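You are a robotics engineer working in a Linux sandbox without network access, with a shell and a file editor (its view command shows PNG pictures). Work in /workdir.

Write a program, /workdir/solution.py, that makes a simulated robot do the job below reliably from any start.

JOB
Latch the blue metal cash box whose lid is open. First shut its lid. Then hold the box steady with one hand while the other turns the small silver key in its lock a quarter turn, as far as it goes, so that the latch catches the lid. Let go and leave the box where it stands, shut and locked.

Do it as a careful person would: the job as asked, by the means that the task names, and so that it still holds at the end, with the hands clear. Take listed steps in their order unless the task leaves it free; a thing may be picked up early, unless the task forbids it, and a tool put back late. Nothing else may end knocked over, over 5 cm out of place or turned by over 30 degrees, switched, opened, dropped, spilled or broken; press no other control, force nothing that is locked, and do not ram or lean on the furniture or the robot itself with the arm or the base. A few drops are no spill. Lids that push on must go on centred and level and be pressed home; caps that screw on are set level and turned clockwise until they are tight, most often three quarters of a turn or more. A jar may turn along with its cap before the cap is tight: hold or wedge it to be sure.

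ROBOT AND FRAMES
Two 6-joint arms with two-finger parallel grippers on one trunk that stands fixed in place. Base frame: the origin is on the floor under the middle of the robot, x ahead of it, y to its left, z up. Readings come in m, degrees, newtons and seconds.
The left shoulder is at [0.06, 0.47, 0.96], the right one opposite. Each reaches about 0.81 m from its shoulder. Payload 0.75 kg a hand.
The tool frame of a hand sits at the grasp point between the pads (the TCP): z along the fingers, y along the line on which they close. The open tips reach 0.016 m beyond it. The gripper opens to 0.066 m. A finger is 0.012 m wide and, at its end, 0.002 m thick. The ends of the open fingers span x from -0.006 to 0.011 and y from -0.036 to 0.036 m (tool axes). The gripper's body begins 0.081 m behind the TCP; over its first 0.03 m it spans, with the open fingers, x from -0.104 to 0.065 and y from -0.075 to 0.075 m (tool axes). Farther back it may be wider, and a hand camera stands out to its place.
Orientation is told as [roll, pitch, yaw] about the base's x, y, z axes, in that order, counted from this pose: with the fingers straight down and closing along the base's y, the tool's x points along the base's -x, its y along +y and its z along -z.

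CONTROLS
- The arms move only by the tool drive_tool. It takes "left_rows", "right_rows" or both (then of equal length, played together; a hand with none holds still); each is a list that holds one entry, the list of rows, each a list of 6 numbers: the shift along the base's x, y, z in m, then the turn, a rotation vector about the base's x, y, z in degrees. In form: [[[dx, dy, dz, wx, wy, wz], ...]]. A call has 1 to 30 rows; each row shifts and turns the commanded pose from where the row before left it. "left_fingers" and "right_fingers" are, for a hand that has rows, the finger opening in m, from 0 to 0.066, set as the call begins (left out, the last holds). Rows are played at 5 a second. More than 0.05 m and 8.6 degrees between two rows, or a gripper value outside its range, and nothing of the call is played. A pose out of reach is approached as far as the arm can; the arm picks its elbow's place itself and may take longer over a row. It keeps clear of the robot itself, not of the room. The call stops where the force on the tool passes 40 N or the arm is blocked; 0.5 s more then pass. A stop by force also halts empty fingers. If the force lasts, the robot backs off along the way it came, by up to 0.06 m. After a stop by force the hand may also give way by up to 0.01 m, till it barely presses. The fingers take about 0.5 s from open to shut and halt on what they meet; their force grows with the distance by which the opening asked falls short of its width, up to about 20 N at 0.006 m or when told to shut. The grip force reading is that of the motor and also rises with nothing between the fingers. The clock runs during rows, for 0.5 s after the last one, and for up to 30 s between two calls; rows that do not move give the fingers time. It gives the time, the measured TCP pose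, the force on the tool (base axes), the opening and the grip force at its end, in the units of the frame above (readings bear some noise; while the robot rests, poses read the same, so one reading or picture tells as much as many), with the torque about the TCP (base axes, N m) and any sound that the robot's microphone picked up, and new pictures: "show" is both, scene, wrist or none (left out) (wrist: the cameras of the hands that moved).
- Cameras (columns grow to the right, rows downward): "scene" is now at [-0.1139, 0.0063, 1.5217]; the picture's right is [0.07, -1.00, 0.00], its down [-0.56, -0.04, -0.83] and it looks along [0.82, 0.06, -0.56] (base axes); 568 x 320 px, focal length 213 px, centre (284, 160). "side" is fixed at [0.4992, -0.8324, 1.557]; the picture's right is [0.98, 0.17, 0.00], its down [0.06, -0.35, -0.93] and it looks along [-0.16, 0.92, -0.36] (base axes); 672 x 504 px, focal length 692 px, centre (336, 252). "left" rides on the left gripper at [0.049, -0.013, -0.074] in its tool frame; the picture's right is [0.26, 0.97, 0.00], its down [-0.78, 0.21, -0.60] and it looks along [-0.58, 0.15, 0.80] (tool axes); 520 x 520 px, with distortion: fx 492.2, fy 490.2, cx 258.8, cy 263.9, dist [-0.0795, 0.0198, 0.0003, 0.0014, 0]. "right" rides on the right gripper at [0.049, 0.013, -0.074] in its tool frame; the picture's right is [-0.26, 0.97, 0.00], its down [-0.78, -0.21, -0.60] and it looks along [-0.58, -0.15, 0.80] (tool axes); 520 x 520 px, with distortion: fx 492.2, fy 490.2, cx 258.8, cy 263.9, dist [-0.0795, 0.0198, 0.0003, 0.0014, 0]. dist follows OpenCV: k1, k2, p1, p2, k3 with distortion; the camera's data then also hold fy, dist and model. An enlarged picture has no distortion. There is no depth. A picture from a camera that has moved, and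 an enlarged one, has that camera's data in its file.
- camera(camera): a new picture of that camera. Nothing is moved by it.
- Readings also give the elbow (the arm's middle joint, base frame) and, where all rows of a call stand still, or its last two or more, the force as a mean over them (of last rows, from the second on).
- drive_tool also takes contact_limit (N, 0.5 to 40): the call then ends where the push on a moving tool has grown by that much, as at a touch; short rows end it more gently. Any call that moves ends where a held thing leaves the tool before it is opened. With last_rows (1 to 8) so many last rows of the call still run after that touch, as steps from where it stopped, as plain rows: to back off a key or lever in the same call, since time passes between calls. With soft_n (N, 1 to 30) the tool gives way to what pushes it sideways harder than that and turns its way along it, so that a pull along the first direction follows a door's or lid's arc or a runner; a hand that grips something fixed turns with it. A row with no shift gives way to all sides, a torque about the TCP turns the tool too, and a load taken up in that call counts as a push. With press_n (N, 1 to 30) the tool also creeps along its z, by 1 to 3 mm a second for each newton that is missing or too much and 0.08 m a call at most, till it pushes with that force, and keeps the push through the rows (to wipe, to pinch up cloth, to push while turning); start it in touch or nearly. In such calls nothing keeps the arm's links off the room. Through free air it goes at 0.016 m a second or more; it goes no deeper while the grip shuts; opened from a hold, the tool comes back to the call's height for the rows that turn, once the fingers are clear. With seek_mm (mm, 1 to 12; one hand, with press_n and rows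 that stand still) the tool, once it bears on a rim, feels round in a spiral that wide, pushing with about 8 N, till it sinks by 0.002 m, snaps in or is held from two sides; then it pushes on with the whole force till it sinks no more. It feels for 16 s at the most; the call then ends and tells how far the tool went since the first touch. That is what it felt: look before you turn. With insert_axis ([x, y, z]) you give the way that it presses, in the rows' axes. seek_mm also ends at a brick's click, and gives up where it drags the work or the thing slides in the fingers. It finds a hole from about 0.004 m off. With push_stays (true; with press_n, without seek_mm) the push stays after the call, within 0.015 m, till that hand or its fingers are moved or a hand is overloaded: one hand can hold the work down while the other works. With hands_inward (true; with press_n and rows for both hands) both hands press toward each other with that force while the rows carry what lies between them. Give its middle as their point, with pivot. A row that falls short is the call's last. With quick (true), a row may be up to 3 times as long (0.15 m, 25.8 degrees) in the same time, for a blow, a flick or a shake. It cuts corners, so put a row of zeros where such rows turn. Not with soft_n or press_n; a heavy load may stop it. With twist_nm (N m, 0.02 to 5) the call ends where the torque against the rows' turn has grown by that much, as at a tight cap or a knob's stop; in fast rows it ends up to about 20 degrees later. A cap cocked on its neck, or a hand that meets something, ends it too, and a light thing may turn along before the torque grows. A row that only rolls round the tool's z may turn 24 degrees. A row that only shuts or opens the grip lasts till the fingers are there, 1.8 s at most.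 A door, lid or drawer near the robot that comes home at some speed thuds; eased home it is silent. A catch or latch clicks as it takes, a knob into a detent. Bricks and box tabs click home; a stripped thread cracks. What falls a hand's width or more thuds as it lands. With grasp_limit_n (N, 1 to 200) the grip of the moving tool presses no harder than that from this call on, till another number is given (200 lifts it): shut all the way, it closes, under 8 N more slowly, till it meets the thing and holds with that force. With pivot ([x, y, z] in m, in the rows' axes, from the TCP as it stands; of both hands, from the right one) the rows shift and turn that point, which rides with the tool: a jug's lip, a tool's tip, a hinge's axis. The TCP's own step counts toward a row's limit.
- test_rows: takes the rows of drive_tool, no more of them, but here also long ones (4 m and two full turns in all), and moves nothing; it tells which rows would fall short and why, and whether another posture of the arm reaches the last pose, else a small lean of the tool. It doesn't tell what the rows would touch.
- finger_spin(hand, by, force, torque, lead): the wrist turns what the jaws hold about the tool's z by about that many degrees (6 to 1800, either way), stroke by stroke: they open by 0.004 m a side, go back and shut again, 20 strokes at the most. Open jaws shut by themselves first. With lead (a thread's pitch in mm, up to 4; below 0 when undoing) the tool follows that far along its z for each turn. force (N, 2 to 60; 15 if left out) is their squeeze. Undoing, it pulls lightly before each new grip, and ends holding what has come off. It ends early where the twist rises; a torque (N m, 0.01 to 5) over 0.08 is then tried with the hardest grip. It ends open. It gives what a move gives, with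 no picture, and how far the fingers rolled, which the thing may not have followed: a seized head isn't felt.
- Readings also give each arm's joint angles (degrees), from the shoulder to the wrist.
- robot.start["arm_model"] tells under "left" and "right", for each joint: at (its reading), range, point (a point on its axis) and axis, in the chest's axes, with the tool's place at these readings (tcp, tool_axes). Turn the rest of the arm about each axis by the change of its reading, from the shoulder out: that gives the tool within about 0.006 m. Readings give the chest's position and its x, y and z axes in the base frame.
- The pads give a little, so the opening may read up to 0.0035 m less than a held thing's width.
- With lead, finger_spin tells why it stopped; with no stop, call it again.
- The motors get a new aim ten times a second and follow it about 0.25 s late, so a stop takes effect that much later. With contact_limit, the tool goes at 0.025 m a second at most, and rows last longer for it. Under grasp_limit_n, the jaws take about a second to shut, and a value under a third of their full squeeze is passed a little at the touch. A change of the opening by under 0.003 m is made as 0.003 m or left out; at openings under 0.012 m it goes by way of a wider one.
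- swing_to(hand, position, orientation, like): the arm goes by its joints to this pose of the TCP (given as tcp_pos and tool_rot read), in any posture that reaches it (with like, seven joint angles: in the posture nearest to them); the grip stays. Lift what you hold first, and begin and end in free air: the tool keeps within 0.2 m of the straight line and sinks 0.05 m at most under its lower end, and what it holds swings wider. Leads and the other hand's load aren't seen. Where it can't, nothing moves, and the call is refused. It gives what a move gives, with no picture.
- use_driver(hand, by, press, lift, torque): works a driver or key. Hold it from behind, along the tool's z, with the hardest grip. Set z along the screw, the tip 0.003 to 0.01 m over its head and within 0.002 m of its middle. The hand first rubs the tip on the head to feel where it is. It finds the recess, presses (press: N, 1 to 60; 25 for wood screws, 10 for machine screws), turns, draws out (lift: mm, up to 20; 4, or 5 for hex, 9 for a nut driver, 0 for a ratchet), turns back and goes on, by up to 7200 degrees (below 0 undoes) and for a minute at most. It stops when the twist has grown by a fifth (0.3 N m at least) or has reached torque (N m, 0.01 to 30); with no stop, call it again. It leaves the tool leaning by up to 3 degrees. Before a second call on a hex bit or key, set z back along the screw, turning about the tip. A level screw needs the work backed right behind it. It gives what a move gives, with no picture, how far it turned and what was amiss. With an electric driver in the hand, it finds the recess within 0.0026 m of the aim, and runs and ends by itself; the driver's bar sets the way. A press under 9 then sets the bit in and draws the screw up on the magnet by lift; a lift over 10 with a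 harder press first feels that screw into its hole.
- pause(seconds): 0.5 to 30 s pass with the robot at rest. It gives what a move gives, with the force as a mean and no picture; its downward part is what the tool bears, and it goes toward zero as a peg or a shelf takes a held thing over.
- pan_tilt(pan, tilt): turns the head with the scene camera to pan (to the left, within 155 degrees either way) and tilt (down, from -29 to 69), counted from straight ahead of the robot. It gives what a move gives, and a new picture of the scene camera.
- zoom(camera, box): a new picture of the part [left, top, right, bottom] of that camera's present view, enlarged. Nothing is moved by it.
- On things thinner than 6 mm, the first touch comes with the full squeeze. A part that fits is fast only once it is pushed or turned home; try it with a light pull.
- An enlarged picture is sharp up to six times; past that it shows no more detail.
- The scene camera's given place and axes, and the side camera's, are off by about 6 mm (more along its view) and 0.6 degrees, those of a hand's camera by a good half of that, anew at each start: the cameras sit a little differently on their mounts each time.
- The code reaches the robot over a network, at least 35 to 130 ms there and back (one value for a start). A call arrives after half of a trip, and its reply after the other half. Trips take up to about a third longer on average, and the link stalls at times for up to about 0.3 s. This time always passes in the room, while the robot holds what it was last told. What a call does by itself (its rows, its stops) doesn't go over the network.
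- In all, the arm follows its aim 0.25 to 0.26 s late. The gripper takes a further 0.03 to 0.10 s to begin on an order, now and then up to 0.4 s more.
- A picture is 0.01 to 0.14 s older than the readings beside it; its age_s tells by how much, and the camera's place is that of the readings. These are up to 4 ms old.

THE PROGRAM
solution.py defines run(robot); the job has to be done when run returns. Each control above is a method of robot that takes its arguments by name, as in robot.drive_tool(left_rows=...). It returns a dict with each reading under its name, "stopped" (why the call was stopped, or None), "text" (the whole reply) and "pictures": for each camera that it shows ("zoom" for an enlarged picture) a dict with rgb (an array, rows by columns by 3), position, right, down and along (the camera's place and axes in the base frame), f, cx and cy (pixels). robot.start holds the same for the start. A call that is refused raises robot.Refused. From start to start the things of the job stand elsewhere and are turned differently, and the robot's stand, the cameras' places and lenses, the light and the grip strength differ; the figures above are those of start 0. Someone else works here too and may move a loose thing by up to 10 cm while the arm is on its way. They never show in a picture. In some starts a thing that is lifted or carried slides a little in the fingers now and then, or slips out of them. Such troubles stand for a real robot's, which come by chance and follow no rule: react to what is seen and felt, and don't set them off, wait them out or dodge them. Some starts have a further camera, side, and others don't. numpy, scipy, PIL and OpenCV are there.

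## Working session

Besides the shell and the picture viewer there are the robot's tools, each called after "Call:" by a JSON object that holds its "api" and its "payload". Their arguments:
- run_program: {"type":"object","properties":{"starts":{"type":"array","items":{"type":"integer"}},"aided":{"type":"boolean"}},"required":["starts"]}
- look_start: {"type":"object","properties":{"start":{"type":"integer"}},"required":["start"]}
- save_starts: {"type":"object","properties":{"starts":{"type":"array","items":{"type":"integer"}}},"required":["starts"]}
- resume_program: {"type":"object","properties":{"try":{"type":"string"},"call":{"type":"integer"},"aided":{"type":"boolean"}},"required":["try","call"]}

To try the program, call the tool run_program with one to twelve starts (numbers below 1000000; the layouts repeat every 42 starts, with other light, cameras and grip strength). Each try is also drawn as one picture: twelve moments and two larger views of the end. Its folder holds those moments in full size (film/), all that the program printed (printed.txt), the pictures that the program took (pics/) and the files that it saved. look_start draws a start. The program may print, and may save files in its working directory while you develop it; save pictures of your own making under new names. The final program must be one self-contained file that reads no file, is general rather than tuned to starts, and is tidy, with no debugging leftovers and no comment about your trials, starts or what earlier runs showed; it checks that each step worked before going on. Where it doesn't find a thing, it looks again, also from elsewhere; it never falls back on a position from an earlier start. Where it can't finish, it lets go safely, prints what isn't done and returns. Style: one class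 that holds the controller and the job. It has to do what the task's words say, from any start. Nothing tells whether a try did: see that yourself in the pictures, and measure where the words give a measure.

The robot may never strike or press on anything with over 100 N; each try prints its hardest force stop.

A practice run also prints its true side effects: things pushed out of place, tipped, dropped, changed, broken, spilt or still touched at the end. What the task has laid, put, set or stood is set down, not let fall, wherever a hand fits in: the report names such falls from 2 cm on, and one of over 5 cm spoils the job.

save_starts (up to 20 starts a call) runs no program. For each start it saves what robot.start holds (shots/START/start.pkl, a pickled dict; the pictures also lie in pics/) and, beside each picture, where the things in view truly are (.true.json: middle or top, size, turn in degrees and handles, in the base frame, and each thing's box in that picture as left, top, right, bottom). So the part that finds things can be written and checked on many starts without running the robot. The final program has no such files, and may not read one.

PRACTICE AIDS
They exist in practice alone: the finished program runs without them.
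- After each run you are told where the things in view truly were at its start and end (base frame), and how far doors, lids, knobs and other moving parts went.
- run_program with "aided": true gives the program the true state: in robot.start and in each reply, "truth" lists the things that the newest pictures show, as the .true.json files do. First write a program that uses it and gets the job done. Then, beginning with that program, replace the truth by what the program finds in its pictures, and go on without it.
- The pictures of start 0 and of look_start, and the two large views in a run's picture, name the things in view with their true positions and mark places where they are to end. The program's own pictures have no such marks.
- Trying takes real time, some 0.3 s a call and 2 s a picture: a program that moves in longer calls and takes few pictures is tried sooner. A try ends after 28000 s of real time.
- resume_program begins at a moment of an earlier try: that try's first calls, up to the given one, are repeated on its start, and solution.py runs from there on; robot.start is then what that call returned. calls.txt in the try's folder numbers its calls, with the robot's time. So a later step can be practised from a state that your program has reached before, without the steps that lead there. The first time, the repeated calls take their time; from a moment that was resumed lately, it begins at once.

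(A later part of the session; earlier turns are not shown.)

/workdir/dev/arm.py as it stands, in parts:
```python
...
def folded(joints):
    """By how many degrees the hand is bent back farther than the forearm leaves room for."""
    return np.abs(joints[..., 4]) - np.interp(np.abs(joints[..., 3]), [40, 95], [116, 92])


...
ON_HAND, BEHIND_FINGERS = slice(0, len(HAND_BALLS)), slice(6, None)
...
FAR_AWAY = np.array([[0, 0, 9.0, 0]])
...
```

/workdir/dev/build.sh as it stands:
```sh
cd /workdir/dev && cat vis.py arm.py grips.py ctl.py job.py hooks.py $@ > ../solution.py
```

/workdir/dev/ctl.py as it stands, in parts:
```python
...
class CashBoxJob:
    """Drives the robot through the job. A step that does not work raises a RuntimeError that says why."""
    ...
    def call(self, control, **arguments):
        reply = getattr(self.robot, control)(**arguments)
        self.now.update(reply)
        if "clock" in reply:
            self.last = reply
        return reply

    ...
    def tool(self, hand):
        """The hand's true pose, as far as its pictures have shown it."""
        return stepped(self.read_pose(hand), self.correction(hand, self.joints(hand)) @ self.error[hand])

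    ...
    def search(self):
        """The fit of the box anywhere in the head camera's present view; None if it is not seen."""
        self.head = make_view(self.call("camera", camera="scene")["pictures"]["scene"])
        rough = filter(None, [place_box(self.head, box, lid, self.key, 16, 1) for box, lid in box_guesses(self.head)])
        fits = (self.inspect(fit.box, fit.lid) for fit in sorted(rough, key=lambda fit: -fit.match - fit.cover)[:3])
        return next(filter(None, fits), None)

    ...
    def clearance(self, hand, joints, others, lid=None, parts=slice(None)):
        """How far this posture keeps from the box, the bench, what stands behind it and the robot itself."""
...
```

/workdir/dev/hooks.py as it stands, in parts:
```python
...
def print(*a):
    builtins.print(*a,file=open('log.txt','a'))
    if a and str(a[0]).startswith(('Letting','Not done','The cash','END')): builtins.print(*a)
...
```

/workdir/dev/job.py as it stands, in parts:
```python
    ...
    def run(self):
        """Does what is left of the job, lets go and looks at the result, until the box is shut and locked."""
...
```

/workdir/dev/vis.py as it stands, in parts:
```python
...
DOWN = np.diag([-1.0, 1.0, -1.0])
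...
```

```bash
cd /workdir/dev; cat job.py; echo -------; cat hooks.py
```

```text
    # ------------------------------------------------------------ planning

    def plan(self, hand, path, cost=0.0, style=None):
        """The ways for this arm to keep to a path of (pose in the box frame, lid angle) pairs.
        A style of grip that has been tried already costs more."""
        arm, poses = self.arm[hand], [self.box @ place for place, _ in path]
        for first in postures(arm, poses[0]):
            chain = follow(arm, poses, first)
            if chain is None:
                continue
            room = min(self.clearance(hand, joints, FAR_AWAY, lid, BEHIND_FINGERS) for joints, (_, lid) in zip(chain, path))
            if room > 0.003:
                effort = strain(arm, chain) + 400 * max(0.02 - room, 0) + np.abs(first - self.joints(hand)).max() / 40
                effort += 10 * self.tried.count((hand, style))
                yield SimpleNamespace(hand=hand, style=style, entry=poses[0], chain=chain, cost=cost + effort)

    def plan_lid(self):
        """The easiest way to bring the lid down."""
        plans = []
        for hand, side in zip(HANDS, (1, -1)):
            for style in itertools.product([side], (-45, -35, -25, -12, 0, 15), (-15, 0, 12, 25)):
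                path = [(before_lid(style, self.lid, -0.06), self.lid)]
                path += [(lid_grip(style, angle), angle) for angle in np.linspace(self.lid, 6, 11)]
                plans += self.plan(hand, path, (abs(style[1]) + abs(style[2] - 6)) / 6, style)
        if not plans:
            raise RuntimeError("the lid is out of reach")
        return min(plans, key=lambda plan: plan.cost)

    def plan_locking(self):
        """The easiest pair of ways for one hand to hold the box and the other to turn the key."""
        pairs = []
        for holder, turner, side in zip(HANDS, HANDS[::-1], (1, -1)):
            path = [(key_grip(self.key, *away), 0) for away in ((0.07, 0.04), (0.05, 0), (0.02, 0))]
            path += [(key_grip(angle), 0) for angle in np.linspace(self.key, 110, 5)]
            for turning in self.plan(turner, path):
                taken = np.vstack([arm_balls(self.arm[turner], joints) for joints in turning.chain])
                for style in itertools.product([side], HOLD_SPOTS, (45, 60, 75, 90, 105), (25, 35, 45, 60), (0, 180)):
                    path = [(hold_grip(style, height), 0) for height in (0.06, 0.03, 0)]
                    for holding in self.plan(holder, path, (60 - style[3]) / 5 + 4 * HOLD_SPOTS.index(style[1]), style):
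                        room = min(ball_gap(arm_balls(self.arm[holder], joints), taken) for joints in holding.chain)
                        if room > 0.02:
                            pairs.append((holding.cost + turning.cost + 300 * max(0.07 - room, 0), holding, turning))
        if not pairs:
            raise RuntimeError("the hands cannot reach the lid and the key together")
        return min(pairs, key=lambda pair: pair[0])[1:]

    # ------------------------------------------------------------ the job

    def approach(self, plan):
        """Brings a hand to the start of its way, by a place from which it has seen the whole box."""
        hand = plan.hand
        self.tried.append((hand, plan.style))
        self.set_fingers(hand, WIDE)
        for joints in self.viewpoints(hand, plan.chain[0])[:5]:
            if self.travel(hand, joints):
                self.watch_box()
                if self.look(hand, lid_doubt=3):
                    break
        else:
            raise RuntimeError(f"the {hand} hand gets no view of the box")
        entry = solve(self.arm[hand], plan.entry, plan.chain[0])
        if entry is None or not self.travel(hand, entry):
            raise RuntimeError(f"the {hand} hand finds no free way to the box")
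        self.watch_box()

    def close_in(self, hand, target, shift=0.0025, speed=0.06):
        """Moves the hand to a pose in the box frame, and corrects it by what its camera sees there.
        Gives the last picture."""
        for _ in range(5):
            self.settle(hand, self.box @ target, shift, speed)
            before = self.tool(hand)
            view = self.look(hand)
            if view is None:
                self.watch_box()
                self.doubt[hand] = self.doubt[hand] + HAND_DRIFT
            elif np.linalg.norm(gap(before, self.tool(hand))[:3]) < 2 * shift:
                return view
        raise RuntimeError(f"the {hand} hand does not see the box where it should be")

    def step_back(self, hand):
        """Takes the next step on the hand's way out: a finger opening, a shift in the box frame and its speed."""
        opening, shift, speed = self.way_out[hand].pop(0)
        if opening:
            self.set_fingers(hand, opening)
        target = pose(self.box[:3, :3] @ shift) @ self.tool(hand)
        for _ in range(3):
            with contextlib.suppress(RuntimeError):
                return self.move(hand, target, speed)

    def back_out(self, hand):
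        while self.way_out[hand]:
            self.step_back(hand)

    def shut_lid(self):
        """Takes the lid between the open fingers from its side, leads it down and lets it slide home."""
        plan = self.plan_lid()
        hand, style, side = plan.hand, plan.style, plan.style[0]
        self.approach(plan)
        self.way_out[hand] = [(None, [0, side * 0.03, 0], 0.015), (None, [0, side * 0.05, 0.03], 0.06)]
        self.close_in(hand, before_lid(style, self.lid, -0.025), 0.003)
        self.settle(hand, self.box @ before_lid(style, self.lid, 0.016), 0.003, 0.04)
        self.set_fingers(hand, ROUND_LID)
        angle = self.lid - 5
        for goal, opening in ((75, ROUND_LID), (45, ROUND_LID), (25, 0.06), (12, 0.06)):
            if goal < angle:
                way = [self.box @ lid_grip(style, a, opening=opening) for a in np.arange(angle - 2, goal - 1, -2)]
                self.lead(hand, way, fingers=opening)
                self.lid = angle = goal
                if goal < 60:
                    self.look(hand, lid_doubt=6)
        lowest = self.box @ lid_grip(style, 8, opening=0.06)
        with contextlib.suppress(RuntimeError):
            self.settle(hand, lowest, 0.003, 0.02)
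        if self.tool(hand)[2, 3] > lowest[2, 3] + 0.0025:  # the finger bears on the rim and would drag the box
            self.settle(hand, pose(0.006 * Z) @ self.tool(hand), 0.002, 0.02)
        self.back_out(hand)
        self.lid = 0.0
        if not self.look(hand, lid_doubt=4):
            self.find_box()
        if self.lid > AJAR:
            raise RuntimeError("the lid has not come down")

    def hold_box(self, plan):
        """Sets the shut fingers on the lid and leaves them pressing on it."""
        hand = plan.hand
        self.set_fingers(hand, 0.0)
        self.way_out[hand] = [(None, [0, 0, 0.09], 0.05)]
        self.settle(hand, self.box @ hold_grip(plan.style, 0.015), 0.004, 0.05)
        for _ in range(4):
            before = self.tool(hand)
            self.lead(hand, [], rest=8, press_n=8, insert_axis=[0, 0, -1], push_stays=True)
            if np.linalg.norm(gap(before, self.tool(hand))[:3]) < 0.002:
                break
        self.aim[hand] = self.read_pose(hand)
        self.check_hold(hand)

    def check_hold(self, hand):
        tip = carry(inv(self.box) @ self.tool(hand), [PAD_X, 0, TIP_Z])
        on_lid = abs(tip[0]) < HALF_DEPTH and abs(tip[1]) < HALF_WIDTH and abs(tip[2] - LID_HEIGHT) < 0.02
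        if not on_lid or hand + "_still pressing with" not in self.last:
            raise RuntimeError(f"the {hand} hand does not bear on the lid")

    def pinch_key(self, hand):
        """Shuts the fingers on the bow of the key."""
        self.set_fingers(hand, ROUND_KEY)
        self.way_out[hand] = [(ROUND_KEY, [-0.035, 0, 0.005], 0.03), (None, [-0.03, 0, 0.04], 0.06)]
        self.close_in(hand, key_grip(self.key, 0.022), 0.002, 0.04)
        self.settle(hand, self.box @ key_grip(self.key), 0.0025, 0.02)
        self.lead(hand, [], fingers=0.0, rest=4)
        if not 0.002 < self.opening(hand) < 0.008:
            raise RuntimeError("the fingers have not caught the key")

    def turn_key(self, hand):
        """Rolls the wrist, in small steps towards the end, until the key's stop begins to pry the fingers apart."""
        narrowest, angle = self.opening(hand), self.key
        while angle < 120:
            self.check_hold(OTHER[hand])
            before = self.read_pose(hand)
            rolls = 4.0 * np.arange(1, np.clip((84 - angle) // 4, 1, 5) + 1)
            if self.play(hand, [self.aim[hand] @ pose(rot=turn(Z, roll)) for roll in rolls], rest=1):
                raise RuntimeError("the hand was stopped while it turned the key")
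            angle += max(rotvec(before[:3, :3].T @ self.read_pose(hand)[:3, :3])[2], 1)
            narrowest, self.key = min(narrowest, self.opening(hand)), min(angle, 90.0)
            self.note_turn(hand, angle)  # DEV
            if narrowest < 0.0015:
                raise RuntimeError("the key has slipped out of the fingers")
            if angle > 85 and self.opening(hand) > narrowest + 0.0007:
                return
            if self.opening(hand) > narrowest + 0.003:
                raise RuntimeError("the key jams before it has made a quarter turn")
        raise RuntimeError("the key does not come to a stop")

    def lock(self):
        """Holds the box down with one hand and turns the key with the other."""
        holding, turning = self.plan_locking()
        hand = turning.hand
        self.approach(turning)
        self.approach(holding)
        self.hold_box(holding)
        self.way_out[hand] = [(None, [-0.02, 0, 0.04], 0.06)]
        self.look(hand, lid_doubt=3)
        expected = self.key
        self.read_key(self.close_in(hand, key_grip(self.key, 0.05), 0.003))
        self.shut = self.lid < 3
        if not self.shut:
            raise RuntimeError("the lid does not shut fully")
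        if abs(self.key - expected) > 20:
            raise RuntimeError("the key stands otherwise than expected")
        self.pinch_key(hand)
        self.turn_key(hand)
        self.set_fingers(hand, ROUND_KEY)
        self.doubt[hand] = self.doubt[hand] + 5 * HAND_DRIFT
        seen = self.read_key(self.look(hand))
        self.step_back(hand)
        if not (self.read_key(self.look(hand)) or seen) or self.key < 84:
            raise RuntimeError("the key is not seen at the end of its quarter turn")
        self.locked = True

    def let_go(self):
        """Takes both hands away from the box and back to where they began."""
        for hand in sorted(HANDS, key=lambda hand: -len(self.way_out[hand])):
            self.back_out(hand)
        for hand in 2 * sorted(HANDS, key=lambda hand: -self.tool(hand)[2, 3]):
            if np.abs(self.joints(hand) - self.home[hand]).max() > 8:
                with contextlib.suppress(RuntimeError):
                    self.travel(hand, self.home[hand])

    def run(self):
        """Does what is left of the job, lets go and looks at the result, until the box is shut and locked."""
        for _ in range(6):
            try:
                self.find_box()
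                self.shut = self.lid < AJAR
                self.locked = self.locked and self.shut
                if self.locked:
                    break
                if not self.shut:
                    self.shut_lid()
                self.lock()
            except (RuntimeError, np.linalg.LinAlgError, self.robot.Refused) as trouble:
                print(f"Letting go, as {trouble}.")
            self.let_go()
            self.forget_errors()
        if self.locked:
            print("The cash box is shut and locked.")
        else:
            print("Not done: the box is not locked." if self.shut else "Not done: the box is neither shut nor locked.")
-------


import pickle,time,builtins
def print(*a):
    builtins.print(*a,file=open('log.txt','a'))
    if a and str(a[0]).startswith(('Letting','Not done','The cash','END')): builtins.print(*a)
np.set_printoptions(precision=4,suppress=True,linewidth=220)
def overlay(view,fit=None,gamma=.75):
    im=(255*(view.rgb[:,:,::-1]/255.).clip(0,1)**gamma).astype(np.uint8).copy()
    e=cv2.morphologyEx(view.hidden,cv2.MORPH_GRADIENT,np.ones((2,2),np.uint8))>0; im[e]=(0,160,160)
    if fit is not None:
        for p,a in zip(fit.outline.at,fit.agrees): cv2.circle(im,tuple(np.round(p*8).astype(int)),6,(0,255,0) if a else (0,0,255),-1,shift=3)
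    return im
_track=track_box
def track_box(view,state,*a):
    f=_track(view,state,*a)
    if f: f.state=state(f.x)
    return f
MM=np.array([1e3,1e3,1e3,1,1,1])
class Dev(CashBoxJob):
    n=0; fits=[]; verbose=False
    def __init__(s,robot):
        s.known=set(robot.start); super().__init__(robot)
    def call(s,control,**a):
        try: r=super().call(control,**a)
        except s.robot.Refused as e:
            print('   REFUSED',control,e,{k:v for k,v in a.items() if 'rows' not in k}); raise
        s.n+=1
        snd={k:v for k,v in r.items() if k not in s.known and k not in('text','pictures','stopped','taken') and 'times;' not in k and 'allow a turn' not in k and 'mean force' not in k and 'still pressing' not in k}
        open('texts.txt','a').write(f'==== {s.n} {control}\n'+r['text']+'\n')
        if snd or r['stopped']: print('   call',s.n,control,'t',s.now['clock'],'stopped:',r['stopped'],snd)
        return r
    def note_key(s,a): print('   KEY',a,s.truth().get('key'))
    def note_watch(s,fit): print('   WATCH',None if fit is None else (gap(s.box,fit.box)*MM).round(1))
    def note_turn(s,h,angle): print('   turn %.1f'%angle,'w',s.opening(h),'M',s.now[h+'_moment'],s.truth().get('key'))
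    def settle(s,h,target,*a,**k):
        n=s.n
        try: super().settle(h,target,*a,**k)
        finally: s.rep(h,f'settle({s.n-n})',target)
    def lead(s,h,targets,**k):
        j0,r0,a0=s.joints(h),s.read_pose(h),s.aim[h]
        try: super().lead(h,targets,**k)
        finally:
            arm=s.model[h]; j=s.joints(h)
            pickle.dump(dict(n=s.n,h=h,j0=j0,j1=j,lead0=joint_step(arm,j0,gap(r0,a0)),lead1=joint_step(arm,j,gap(s.read_pose(h),s.aim[h])),rows=len(targets),err=gap(targets[-1],s.tool(h)) if targets else None,opts=list(k),F=s.now[h+'_wrist_force']),open('moves.pkl','ab'))
            if 'fingers' in k and targets: s.rep(h,'arc',targets[-1])
            if 'press_n' in k: s.rep(h,'press')
    def approach(s,p):
        print('PLAN',p.hand,p.style,round(p.cost),p.chain[0].round(),p.chain[-1].round()); super().approach(p); s.rep(p.hand,'entry',p.entry)
    def save(s,name,**extra):
        d={k:v for k,v in s.__dict__.items() if k!='robot'}; d['n']=s.n; d.update(extra); pickle.dump(d,open(name+'.pkl','wb')); print('SAVED',name,'call',s.n)
    @classmethod
    def load(c,robot,path):
        s=c.__new__(c); s.__dict__.update(pickle.load(open(path,'rb'))); s.robot=robot; return s
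    def truth(s):
        t={x['name']:x for x in s.now.get('truth',[])}
        return {k[9:] or 'box':(v['now'] if 'now' in v else v['centre']+[v['yaw']]) for k,v in t.items() if k.startswith('cash')}
    def note(s,what,view,fit):
        im=overlay(view,fit); cv2.putText(im,f'{s.n} {what}',(5,im.shape[0]-8),0,.6,(255,255,255),2); cv2.imwrite(f'fit_{s.n:03d}.jpg',im)
        if fit is None: print('  ',s.n,what,'no fit'); return
        s.fits.append(dict(n=s.n,what=what,state=fit.state,match=fit.match,truth=s.truth(),f=view.f,centre=view.centre,rgb=view.rgb.astype(np.float16),hidden=view.hidden))
        pickle.dump(s.fits.pop(),open(f'fit_{s.n:03d}.pkl','wb'))
        if what=='place': print('  ',s.n,what,round(fit.match,2),fit.support,fit.box[:3,3],'yaw %.1f lid %.1f'%(rotvec(fit.box[:3,:3])[2],fit.lid),s.truth())
        else:
            h=what.split()[1]; c=s.correction(h,s.joints(h))
            print('  ',s.n,what,round(fit.match,2),fit.support,'chi %.0f'%fit.surprise,'cover %.2f'%fit.cover,'change',(c@fit.x[:12]*MM).round(1),'sd',(np.sqrt(np.diag(c@fit.covariance[:12,:12]@c.T))*MM).round(1)[:3],'lid %.1f key %.1f'%fit.state[1:],s.truth())
    def rep(s,h,tag,target=None):
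        T=s.tool(h); print(tag,h,'n',s.n,'t',s.now['clock'],'inbox',(carry(inv(s.box),T[:3,3])*1e3).round(1),'' if target is None else ('err',(gap(target,T)*MM).round(1).tolist()),'F',s.now[h+'_wrist_force'],'M',s.now[h+'_moment'],'w',s.opening(h),'q',s.joints(h).round())

def run(robot):
    J=Dev(robot)
    try: J.run()
    finally: print('END',J.n,J.now['clock'],J.truth())
```

```bash
cd /workdir/runs; ls -d 020_*; for s in 425 431; do d=$(ls -d 020_*$s*); echo == $d; grep -n -B12 -A14 "out of reach" $d/log.txt | cut -c1-330; done
```

```text
020_start30
020_start422
020_start425
020_start426
020_start431
020_start435
020_start439
020_start446
020_start450
020_start451
== 020_start425
43-settle(2) right n 53 t 85.1 inbox [-123.3    1.6  -20.9] ('err', [0.4, -0.5, -0.5, -0.3, 0.1, 0.1]) F [-5.5, -13.3, 2.5] M [0.05, 0.17, 0.35] w 0.0301 q [  61.   18.  114.   78.  -62. -140.]
44-   54 look right 0.98 258 chi 0 cover 0.93 change [ 1.2 -0.2  0.1 -0.1  0.3  0.1] sd [0.6 0.3 0.2] lid -0.2 key 0.0 {'lid': -0.0, 'box': [0.547, -0.147, 0.994, -90.0], 'key': 90.0}
45-settle(1) right n 55 t 89.2 inbox [-100.5    3.8  -23.1] ('err', [1.5, 1.8, 0.4, 0.2, 0.1, -0.1]) F [-8.9, -11.7, 2.1] M [0.03, -0.18, -0.4] w 0.0301 q [  59.   20.  111.   76.  -60. -140.]
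46-   turn 19.8 w 0.0038 M [-0.08, -0.25, 0.05] 69.9
47-   turn 39.7 w 0.0035 M [-0.13, -0.13, -0.01] 50.0
48-   turn 59.5 w 0.0032 M [-0.1, -0.21, 0.08] 30.1
49-   turn 80.0 w 0.0032 M [-0.13, -0.33, -0.11] 9.8
50-   turn 84.2 w 0.0032 M [-0.05, 0.35, 0.2] 5.7
51-   turn 88.2 w 0.0032 M [-0.12, -0.04, -0.13] 1.7
52-   turn 90.8 w 0.0032 M [-0.41, -0.15, -0.44] -0.0
53-   turn 94.7 w 0.0038 M [-0.55, 0.06, -0.1] -0.0
54-   turn 98.3 w 0.0046 M [-0.58, 0.08, 0.15] -0.0
55:   call 66 drive_tool t 104.3 stopped: None {'right hand out of reach, approached as far as the arm can': "row 1 (row 1: the arm can't take that pose from this posture; short by 0.0 m and 3.0 degrees)"}
56-   67 look right 0.88 187 chi 0 cover 0.94 change [-0.9 -1.7 -0.9 -0.2 -1.2 -0.1] sd [0.7 0.2 0.4] lid -0.5 key 90.0 {'lid': -0.0, 'box': [0.549, -0.145, 0.994, -91.0], 'key': 0.0}
57-   KEY 90.0 0.0
58-   70 look right 0.93 152 chi 0 cover 0.95 change [-0.9  0.1 -0.7  0.1  0.  -0.2] sd [1.1 0.4 0.9] lid -0.4 key 90.0 {'lid': -0.0, 'box': [0.549, -0.145, 0.994, -91.0], 'key': 0.0}
59-   KEY 90.0 0.0
60-   82 place 0.96 197 [ 0.5526 -0.1518  1.0218] yaw -1.0 lid 0.0 {'lid': -0.0, 'box': [0.549, -0.145, 0.994, -91.0], 'key': 0.0}
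61-The cash box is shut and locked.
62-END 82 126.5 {'lid': -0.0, 'box': [0.549, -0.145, 0.994, -91.0], 'key': 0.0}
== 020_start431
43-   KEY -5.0 90.0
44-settle(2) left n 55 t 95.2 inbox [-123.5    2.2  -21.8] ('err', [0.3, -0.0, -1.4, -0.0, 0.4, 0.4]) F [-7.6, 8.8, 3.3] M [0.27, 0.16, -0.02] w 0.03 q [ 42.  21. 109.  -5. -32.  94.]
45-   56 look left 0.9 282 chi 1 cover 0.90 change [ 0.7 -2.  -0.6 -0.4 -0.1  0.2] sd [0.5 0.4 0.2] lid 0.3 key 0.0 {'lid': -0.0, 'box': [0.577, -0.011, 0.994, -134.0], 'key': 90.0}
46-settle(2) left n 58 t 100.6 inbox [-100.9    2.8  -24.6] ('err', [1.3, -0.1, -1.2, 0.1, 0.1, 0.4]) F [5.7, -4.3, -1.7] M [-0.2, -0.27, -0.07] w 0.03 q [ 42.  24. 104.  -6. -30.  94.]
47-   turn 19.3 w 0.0038 M [-0.1, 0.11, 0.06] 70.4
48-   turn 39.7 w 0.0034 M [-0.45, -0.26, -0.17] 50.1
49-   turn 59.7 w 0.0032 M [-0.46, -0.35, -0.07] 30.1
50-   turn 79.9 w 0.0032 M [-0.19, -0.07, -0.04] 10.1
51-   turn 83.8 w 0.0032 M [-0.36, -0.17, -0.04] 6.1
52-   turn 87.8 w 0.0032 M [-0.04, 0.13, 0.04] 2.3
53-   turn 90.6 w 0.003 M [-0.47, 0.18, 0.13] -0.0
54-   turn 93.9 w 0.0038 M [-0.33, 0.48, 0.09] -0.0
55:   call 68 drive_tool t 115.8 stopped: None {'left hand out of reach, approached as far as the arm can': "row 1 (row 1: the arm can't take that pose from this posture; short by 0.0 m and 3.0 degrees)"}
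56-   69 look left 0.9 191 chi 1 cover 0.94 change [ 0.6 -0.2 -2.7  0.1 -0.2 -0.4] sd [0.6 0.5 0.5] lid -0.4 key 90.0 {'lid': -0.0, 'box': [0.577, -0.01, 0.994, -134.0], 'key': 0.0}
57-   KEY 89.0 0.0
58-   72 look left 0.97 155 chi 0 cover 0.92 change [ 0.9  0.4 -0.3 -0.4 -0.1  0.2] sd [1.  0.8 1. ] lid -0.4 key 89.0 {'lid': -0.0, 'box': [0.577, -0.01, 0.994, -134.0], 'key': 0.0}
59-   KEY 89.0 0.0
60-   82 place 0.95 171 [ 0.5827 -0.0177  1.0162] yaw -44.2 lid 0.0 {'lid': -0.0, 'box': [0.577, -0.01, 0.994, -134.0], 'key': 0.0}
61-The cash box is shut and locked.
62-END 82 137.2 {'lid': -0.0, 'box': [0.577, -0.01, 0.994, -134.0], 'key': 0.0}
```

```bash
cd /workdir/dev; python3 -m pyflakes --version; python3 -m pycodestyle --version; python3 -m flake8 --version; cat faults.py | head -60
```

```text
class Faulty(Dev):
    done=set()
    def once(s,k):
        if k in s.done or k not in s.faults: return False
        s.done=s.done|{k}; print('FAULT',k); return True
    def plan_lid(s):
        if s.once('moved'): s.box=s.box@pose([.04,-.05,0],turn(Z,8))
        return super().plan_lid()
    def lead(s,h,t,**k):
        super().lead(h,t,**k)
        if k.get('fingers')==ROUND_LID and s.once('arc75'): raise RuntimeError('fault at 75')
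        if k.get('fingers')==0.06 and s.once('arc25'): raise RuntimeError('fault at 25')
        if k.get('fingers')==0.0 and s.once('pinch'): raise RuntimeError('fault at pinch')
    def note_turn(s,h,a):
        super().note_turn(h,a)
        if a>35 and s.once('turn40'): raise RuntimeError('fault at 40')
        if a>89 and s.once('turn90'): raise RuntimeError('fault at 90')
    def find_box(s):
        if s.once('head'): s.turn_head(100,10)
        super().find_box()
def run(robot):
    J=Faulty(robot); J.faults={'head','moved','arc75','pinch','turn40','turn90'}
    try: J.run()
    finally: print('END',J.n,J.now['clock'],J.truth())
python3.13: No module named pyflakes
python3.13: No module named pycodestyle
python3.13: No module named flake8
```

```bash
cd /workdir/dev; awk 'length>120 {print FILENAME": "FNR": "length": "$0}' vis.py arm.py grips.py ctl.py job.py
```

```text
vis.py: 234: 125:     """How far along each normal the paint ends, and how clearly. Where all is paint or all is not, it is the whole reach."""
vis.py: 253: 123:     drop *= np.clip(1.3 - 1.3 * beyond, 0, 1) * (cv2.filter2D(blind, -1, np.abs(kernel)) < 1e-3) * (np.abs(steps) <= reach)
vis.py: 300: 122:         return max(filter(None, [fit] + fits), key=lambda fit: fit.match + fit.cover - 0.004 * fit.surprise, default=None)
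arm.py: 69: 121:     return bool((np.minimum(joints - arm.limits[:, 0], arm.limits[:, 1] - joints) > margin).all() and folded(joints) < 0)
ctl.py: 285: 125:             for stops in ([(start + goal) / 2 + lift + noise[0]], [start + lift + noise[0] / 2, goal + lift + noise[1] / 2]):
ctl.py: 296: 124:             stopped = self.call("swing_to", hand=hand, position=tool[:3, 3].tolist(), like=np.insert(joints, 2, 0).tolist(),
ctl.py: 297: 136:                                 orientation=Rotation.from_matrix(tool[:3, :3] @ DOWN).as_euler("xyz", degrees=True).tolist())["stopped"]
job.py: 12: 124:             room = min(self.clearance(hand, joints, FAR_AWAY, lid, BEHIND_FINGERS) for joints, (_, lid) in zip(chain, path))
```

```bash
cd /workdir/dev; mkdir -p bak4; cp vis.py arm.py grips.py ctl.py job.py hooks.py bak4/
python3 - <<'E'
def sub(f,a,b):
    s=open(f).read(); assert s.count(a)==1,(f,a,s.count(a)); open(f,'w').write(s.replace(a,b))
sub('vis.py','''    """How far along each normal the paint ends, and how clearly. Where all is paint or all is not, it is the whole reach."""''',
'''    """How far along each normal the paint ends, and how clearly. Where all is paint or all is not, it is the
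    whole reach."""''')
sub('vis.py','''    drop *= np.clip(1.3 - 1.3 * beyond, 0, 1) * (cv2.filter2D(blind, -1, np.abs(kernel)) < 1e-3) * (np.abs(steps) <= reach)
''','''    in_sight = (cv2.filter2D(blind, -1, np.abs(kernel)) < 1e-3) & (np.abs(steps) <= reach)
    drop *= np.clip(1.3 - 1.3 * beyond, 0, 1) * in_sight
''')
sub('vis.py','''        return max(filter(None, [fit] + fits), key=lambda fit: fit.match + fit.cover - 0.004 * fit.surprise, default=None)
''','''        return max(filter(None, [fit] + fits), default=None,
                   key=lambda fit: fit.match + fit.cover - 0.004 * fit.surprise)
''')
sub('arm.py','''    return bool((np.minimum(joints - arm.limits[:, 0], arm.limits[:, 1] - joints) > margin).all() and folded(joints) < 0)
''','''    room = np.minimum(joints - arm.limits[:, 0], arm.limits[:, 1] - joints)
    return bool(room.min() > margin and folded(joints) < 0)
''')
sub('ctl.py','''            for stops in ([(start + goal) / 2 + lift + noise[0]], [start + lift + noise[0] / 2, goal + lift + noise[1] / 2]):
''','''            one_stop = [(start + goal) / 2 + lift + noise[0]]
            two_stops = [start + lift + noise[0] / 2, goal + lift + noise[1] / 2]
            for stops in (one_stop, two_stops):
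''')
sub('ctl.py','''            stopped = self.call("swing_to", hand=hand, position=tool[:3, 3].tolist(), like=np.insert(joints, 2, 0).tolist(),
                                orientation=Rotation.from_matrix(tool[:3, :3] @ DOWN).as_euler("xyz", degrees=True).tolist())["stopped"]
''','''            angles = Rotation.from_matrix(tool[:3, :3] @ DOWN).as_euler("xyz", degrees=True)
            stopped = self.call("swing_to", hand=hand, position=tool[:3, 3].tolist(), orientation=angles.tolist(),
                                like=np.insert(joints, 2, 0).tolist())["stopped"]
''')
sub('job.py','''            room = min(self.clearance(hand, joints, FAR_AWAY, lid, BEHIND_FINGERS) for joints, (_, lid) in zip(chain, path))
''','''            room = min(self.clearance(hand, joints, FAR_AWAY, lid, BEHIND_FINGERS)
                       for joints, (_, lid) in zip(chain, path))
''')
E
cat > final.sh <<'E'
cd /workdir/dev && { cat vis.py arm.py grips.py ctl.py job.py | grep -v '# DEV$'; printf '\n\ndef run(robot):\n    CashBoxJob(robot).run()\n'; } > ../solution.py
E
sh final.sh
python3 - <<'E'
import ast,re,collections
src=open('/workdir/solution.py').read()
t=ast.parse(src)
names=collections.Counter(re.findall(r'[A-Za-z_]\w*',src))
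defs=set()
for n in ast.walk(t):
    if isinstance(n,(ast.FunctionDef,ast.ClassDef)): defs.add(n.name)
    if isinstance(n,ast.Name) and isinstance(n.ctx,ast.Store): defs.add(n.id)
    if isinstance(n,ast.Attribute) and isinstance(n.ctx,ast.Store): defs.add(n.attr)
    if isinstance(n,ast.arg): defs.add(n.arg)
    if isinstance(n,ast.keyword) and n.arg: defs.add(n.arg)
print('once:',sorted(d for d in defs if names[d]<2))
# unused locals / args
for f in ast.walk(t):
    if isinstance(f,ast.FunctionDef):
        st={n.id for n in ast.walk(f) if isinstance(n,ast.Name) and isinstance(n.ctx,ast.Store)}|{a.arg for a in f.args.args}
        ld={n.id for n in ast.walk(f) if isinstance(n,ast.Name) and isinstance(n.ctx,ast.Load)}
        if st-ld-{'_'}: print(f.name,st-ld)
print(max(map(len,src.splitlines())),len(src.splitlines()))
print([l for l in src.splitlines() if re.search(r'DEV|note|truth|open\(|pickle',l)])
E
```

```text
once: ['__init__', 'borderMode', 'borderValue', 'default', 'endpoint', 'insert_axis', 'orientation', 'press_n', 'push_stays', 'returnPoints']
120 1139
[]
```

```bash
cd /workdir/dev; cp ../solution.py final_candidate.py; sh build.sh faults.py; tail -5 ../solution.py
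```

```text
        super().find_box()
def run(robot):
    J=Faulty(robot); J.faults={'head','moved','arc75','pinch','turn40','turn90'}
    try: J.run()
    finally: print('END',J.n,J.now['clock'],J.truth())
```

Call:
{"api": "run_program", "payload": {"starts": [425,431,435], "aided": true}}

```text
start 425: the program ran to its end; ended at 288 s after 185 calls; force stops 0; side effects: none; picture: runs/021_start425/film.png
truly, at the start (base frame, m): cash box lid middle [0.663, -0.151, 1.092], turned to 105.0 degrees (shut 0.0, open 105.0); cash box middle [0.549, -0.15, 0.994], turned -90.0 degrees; cash box key middle [0.465, -0.146, 0.994], turned to 90.0 degrees (shut 0.0, open 90.0); sponge middle [0.35, 0.63, 0.936]; stock card middle [0.59, 0.48, 0.92], turned -90.0 degrees; rubber stamp middle [0.59, 0.61, 0.959], turned -90.0 degrees; unsealed ruler middle [0.39, 0.765, 0.921], turned -93.0 degrees; pen test card middle [0.59, 0.31, 0.92], turned -87.0 degrees; unsealed ruler middle [0.39, 0.82, 0.921], turned -86.0 degrees
truly, at the end (base frame, m): cash box lid middle [0.546, -0.148, 1.037], turned to -0.0 degrees (shut 0.0, open 105.0); cash box middle [0.548, -0.147, 0.994], turned -89.0 degrees; cash box key middle [0.464, -0.143, 0.997], turned to 49.9 degrees (shut 0.0, open 90.0); sponge middle [0.35, 0.63, 0.936]; paper ream middle [0.569, -0.15, 0.944], turned 0.0 degrees; stock card middle [0.59, 0.48, 0.92], turned -90.0 degrees; rubber stamp middle [0.59, 0.61, 0.959], turned -90.0 degrees; unsealed ruler middle [0.39, 0.765, 0.921], turned -93.0 degrees; pen test card middle [0.59, 0.31, 0.92], turned -87.0 degrees; unsealed ruler middle [0.39, 0.82, 0.921], turned -86.0 degrees
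truly, parts that move: cash box lid turns from 0 (shut) to 105 (open) degrees: 105 at the start, -0 to 105 on the way, -0 at the end; cash box key turns from 0 (shut) to 90 (open) degrees: 90 at the start, 49.9 to 90 on the way, 49.9 at the end; hang flap turns from 0 (shut) to 150 (open) degrees: -1.8 at the start, -1.8 to -1.8 on the way, -1.8 at the end
Letting go, as the lid is out of reach.
Letting go, as fault at 75.
Letting go, as fault at pinch.
Letting go, as fault at 40.
Letting go, as the box has been moved.
Letting go, as the hands cannot reach the lid and the key together.
Not done: the box is not locked.
END 185 284.6 {'lid': -0.0, 'box': [0.548, -0.147, 0.994, -89.0], 'key': 49.9}

start 431: the program ran to its end; ended at 362 s after 213 calls; force stops 0; side effects: none; picture: runs/021_start431/film.png
truly, at the start (base frame, m): cash box lid middle [0.656, -0.092, 1.092], turned to 105.0 degrees (shut 0.0, open 105.0); cash box middle [0.576, -0.011, 0.994], turned -135.0 degrees; cash box key middle [0.52, 0.052, 0.994], turned to 90.0 degrees (shut 0.0, open 90.0); pen button middle [0.505, -0.674, 1.088], slid to -0.0 (shut 0.0, open 0.007); pen button middle [0.485, -0.693, 1.088], slid to -0.0 (shut 0.0, open 0.007); pen button middle [0.476, -0.702, 1.088], slid to -0.0 (shut 0.0, open 0.007); pen button middle [0.459, -0.716, 1.088], slid to -0.0 (shut 0.0, open 0.007); pen button middle [0.433, -0.732, 1.088], slid to -0.0 (shut 0.0, open 0.007); pen button middle [0.417, -0.747, 1.088], slid to -0.0 (shut 0.0, open 0.007); pen button middle [0.399, -0.759, 1.088], slid to -0.0 (shut 0.0, open 0.007); pen button middle [0.496, -0.705, 1.088], slid to -0.0 (shut 0.0, open 0.007); gel pen middle [0.505, -0.671, 1.013], turned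 91.0 degrees; pen button middle [0.517, -0.693, 1.088], slid to -0.0 (shut 0.0, open 0.007); gel pen middle [0.485, -0.688, 1.013], turned -49.0 degrees; gel pen middle [0.472, -0.699, 1.014], turned -145.0 degrees; gel pen middle [0.457, -0.715, 1.013], turned 36.0 degrees
truly, at the end (base frame, m): cash box lid middle [0.549, -0.029, 1.037], turned to -0.0 degrees (shut 0.0, open 105.0); cash box middle [0.551, -0.03, 0.994], turned -132.0 degrees; cash box key middle [0.49, 0.028, 1.0], turned to 0.0 degrees (shut 0.0, open 90.0); pen button middle [0.505, -0.674, 1.088], slid to -0.0 (shut 0.0, open 0.007); pen button middle [0.485, -0.693, 1.088], slid to -0.0 (shut 0.0, open 0.007); pen button middle [0.476, -0.702, 1.088], slid to -0.0 (shut 0.0, open 0.007); pen button middle [0.459, -0.716, 1.088], slid to -0.0 (shut 0.0, open 0.007); pen button middle [0.433, -0.732, 1.088], slid to -0.0 (shut 0.0, open 0.007); pen button middle [0.417, -0.747, 1.088], slid to -0.0 (shut 0.0, open 0.007); pen button middle [0.496, -0.705, 1.088], slid to -0.0 (shut 0.0, open 0.007); pen button middle [0.399, -0.759, 1.088], slid to -0.0 (shut 0.0, open 0.007); gel pen middle [0.505, -0.671, 1.013], turned 91.0 degrees; gel pen middle [0.485, -0.688, 1.013], turned -49.0 degrees; pen button middle [0.517, -0.693, 1.088], slid to -0.0 (shut 0.0, open 0.007); gel pen middle [0.472, -0.699, 1.014], turned -145.0 degrees; gel pen middle [0.457, -0.715, 1.013], turned 36.0 degrees
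truly, parts that move: cash box lid turns from 0 (shut) to 105 (open) degrees: 105 at the start, -0 to 105 on the way, -0 at the end; cash box key turns from 0 (shut) to 90 (open) degrees: 90 at the start, -0 to 90 on the way, 0 at the end; pen button slides from 0 (shut) to 7 (open) mm: -0 at the start, -0 to -0 on the way, -0 at the end; hang flap turns from 0 (shut) to 150 (open) degrees: -1.8 at the start, -1.8 to -1.8 on the way, -1.8 at the end
Letting go, as the box has been moved.
Letting go, as fault at 75.
Letting go, as the box has been moved.
Letting go, as fault at pinch.
Letting go, as fault at 40.
Letting go, as fault at 90.
Not done: the box is not locked.
END 212 361.8 {'lid': -0.0, 'box': [0.551, -0.03, 0.994, -132.0], 'key': 0.0}

start 435: the program ran to its end; ended at 366 s after 220 calls; force stops 0; side effects: none; picture: runs/021_start435/film.png
truly, at the start (base frame, m): cash box lid middle [0.671, -0.151, 1.092], turned to 105.0 degrees (shut 0.0, open 105.0); cash box middle [0.557, -0.15, 0.994], turned -90.0 degrees; cash box key middle [0.473, -0.146, 0.994], turned to 90.0 degrees (shut 0.0, open 90.0); sponge middle [0.35, 0.63, 0.936]; stock card middle [0.59, 0.48, 0.92], turned -90.0 degrees; rubber stamp middle [0.59, 0.61, 0.959], turned -90.0 degrees; pen test card middle [0.59, 0.31, 0.92], turned -87.0 degrees
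truly, at the end (base frame, m): cash box lid middle [0.554, -0.148, 1.037], turned to -0.0 degrees (shut 0.0, open 105.0); cash box middle [0.556, -0.146, 0.994], turned -90.0 degrees; cash box key middle [0.472, -0.144, 1.0], turned to 0.0 degrees (shut 0.0, open 90.0); sponge middle [0.35, 0.63, 0.936]; stock card middle [0.59, 0.48, 0.92], turned -90.0 degrees; rubber stamp middle [0.59, 0.61, 0.959], turned -90.0 degrees; unsealed ruler middle [0.39, 0.765, 0.921], turned -93.0 degrees; pen test card middle [0.59, 0.31, 0.92], turned -87.0 degrees; unsealed ruler middle [0.39, 0.82, 0.921], turned -86.0 degrees
truly, parts that move: cash box lid turns from 0 (shut) to 105 (open) degrees: 105 at the start, -0 to 105 on the way, -0 at the end; cash box key turns from 0 (shut) to 90 (open) degrees: 90 at the start, -0 to 90 on the way, 0 at the end; hang flap turns from 0 (shut) to 150 (open) degrees: -1.8 at the start, -1.8 to -1.8 on the way, -1.8 at the end; pen button slides from 0 (shut) to 7 (open) mm: -0 at the start, -0 to -0 on the way, -0 at the end
Letting go, as the lid is out of reach.
Letting go, as fault at 75.
Letting go, as fault at pinch.
Letting go, as fault at 40.
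Letting go, as fault at 90.
Letting go, as the box has been moved.
Not done: the box is not locked.
END 220 366.4 {'lid': -0.0, 'box': [0.556, -0.146, 0.994, -90.0], 'key': 0.0}
```

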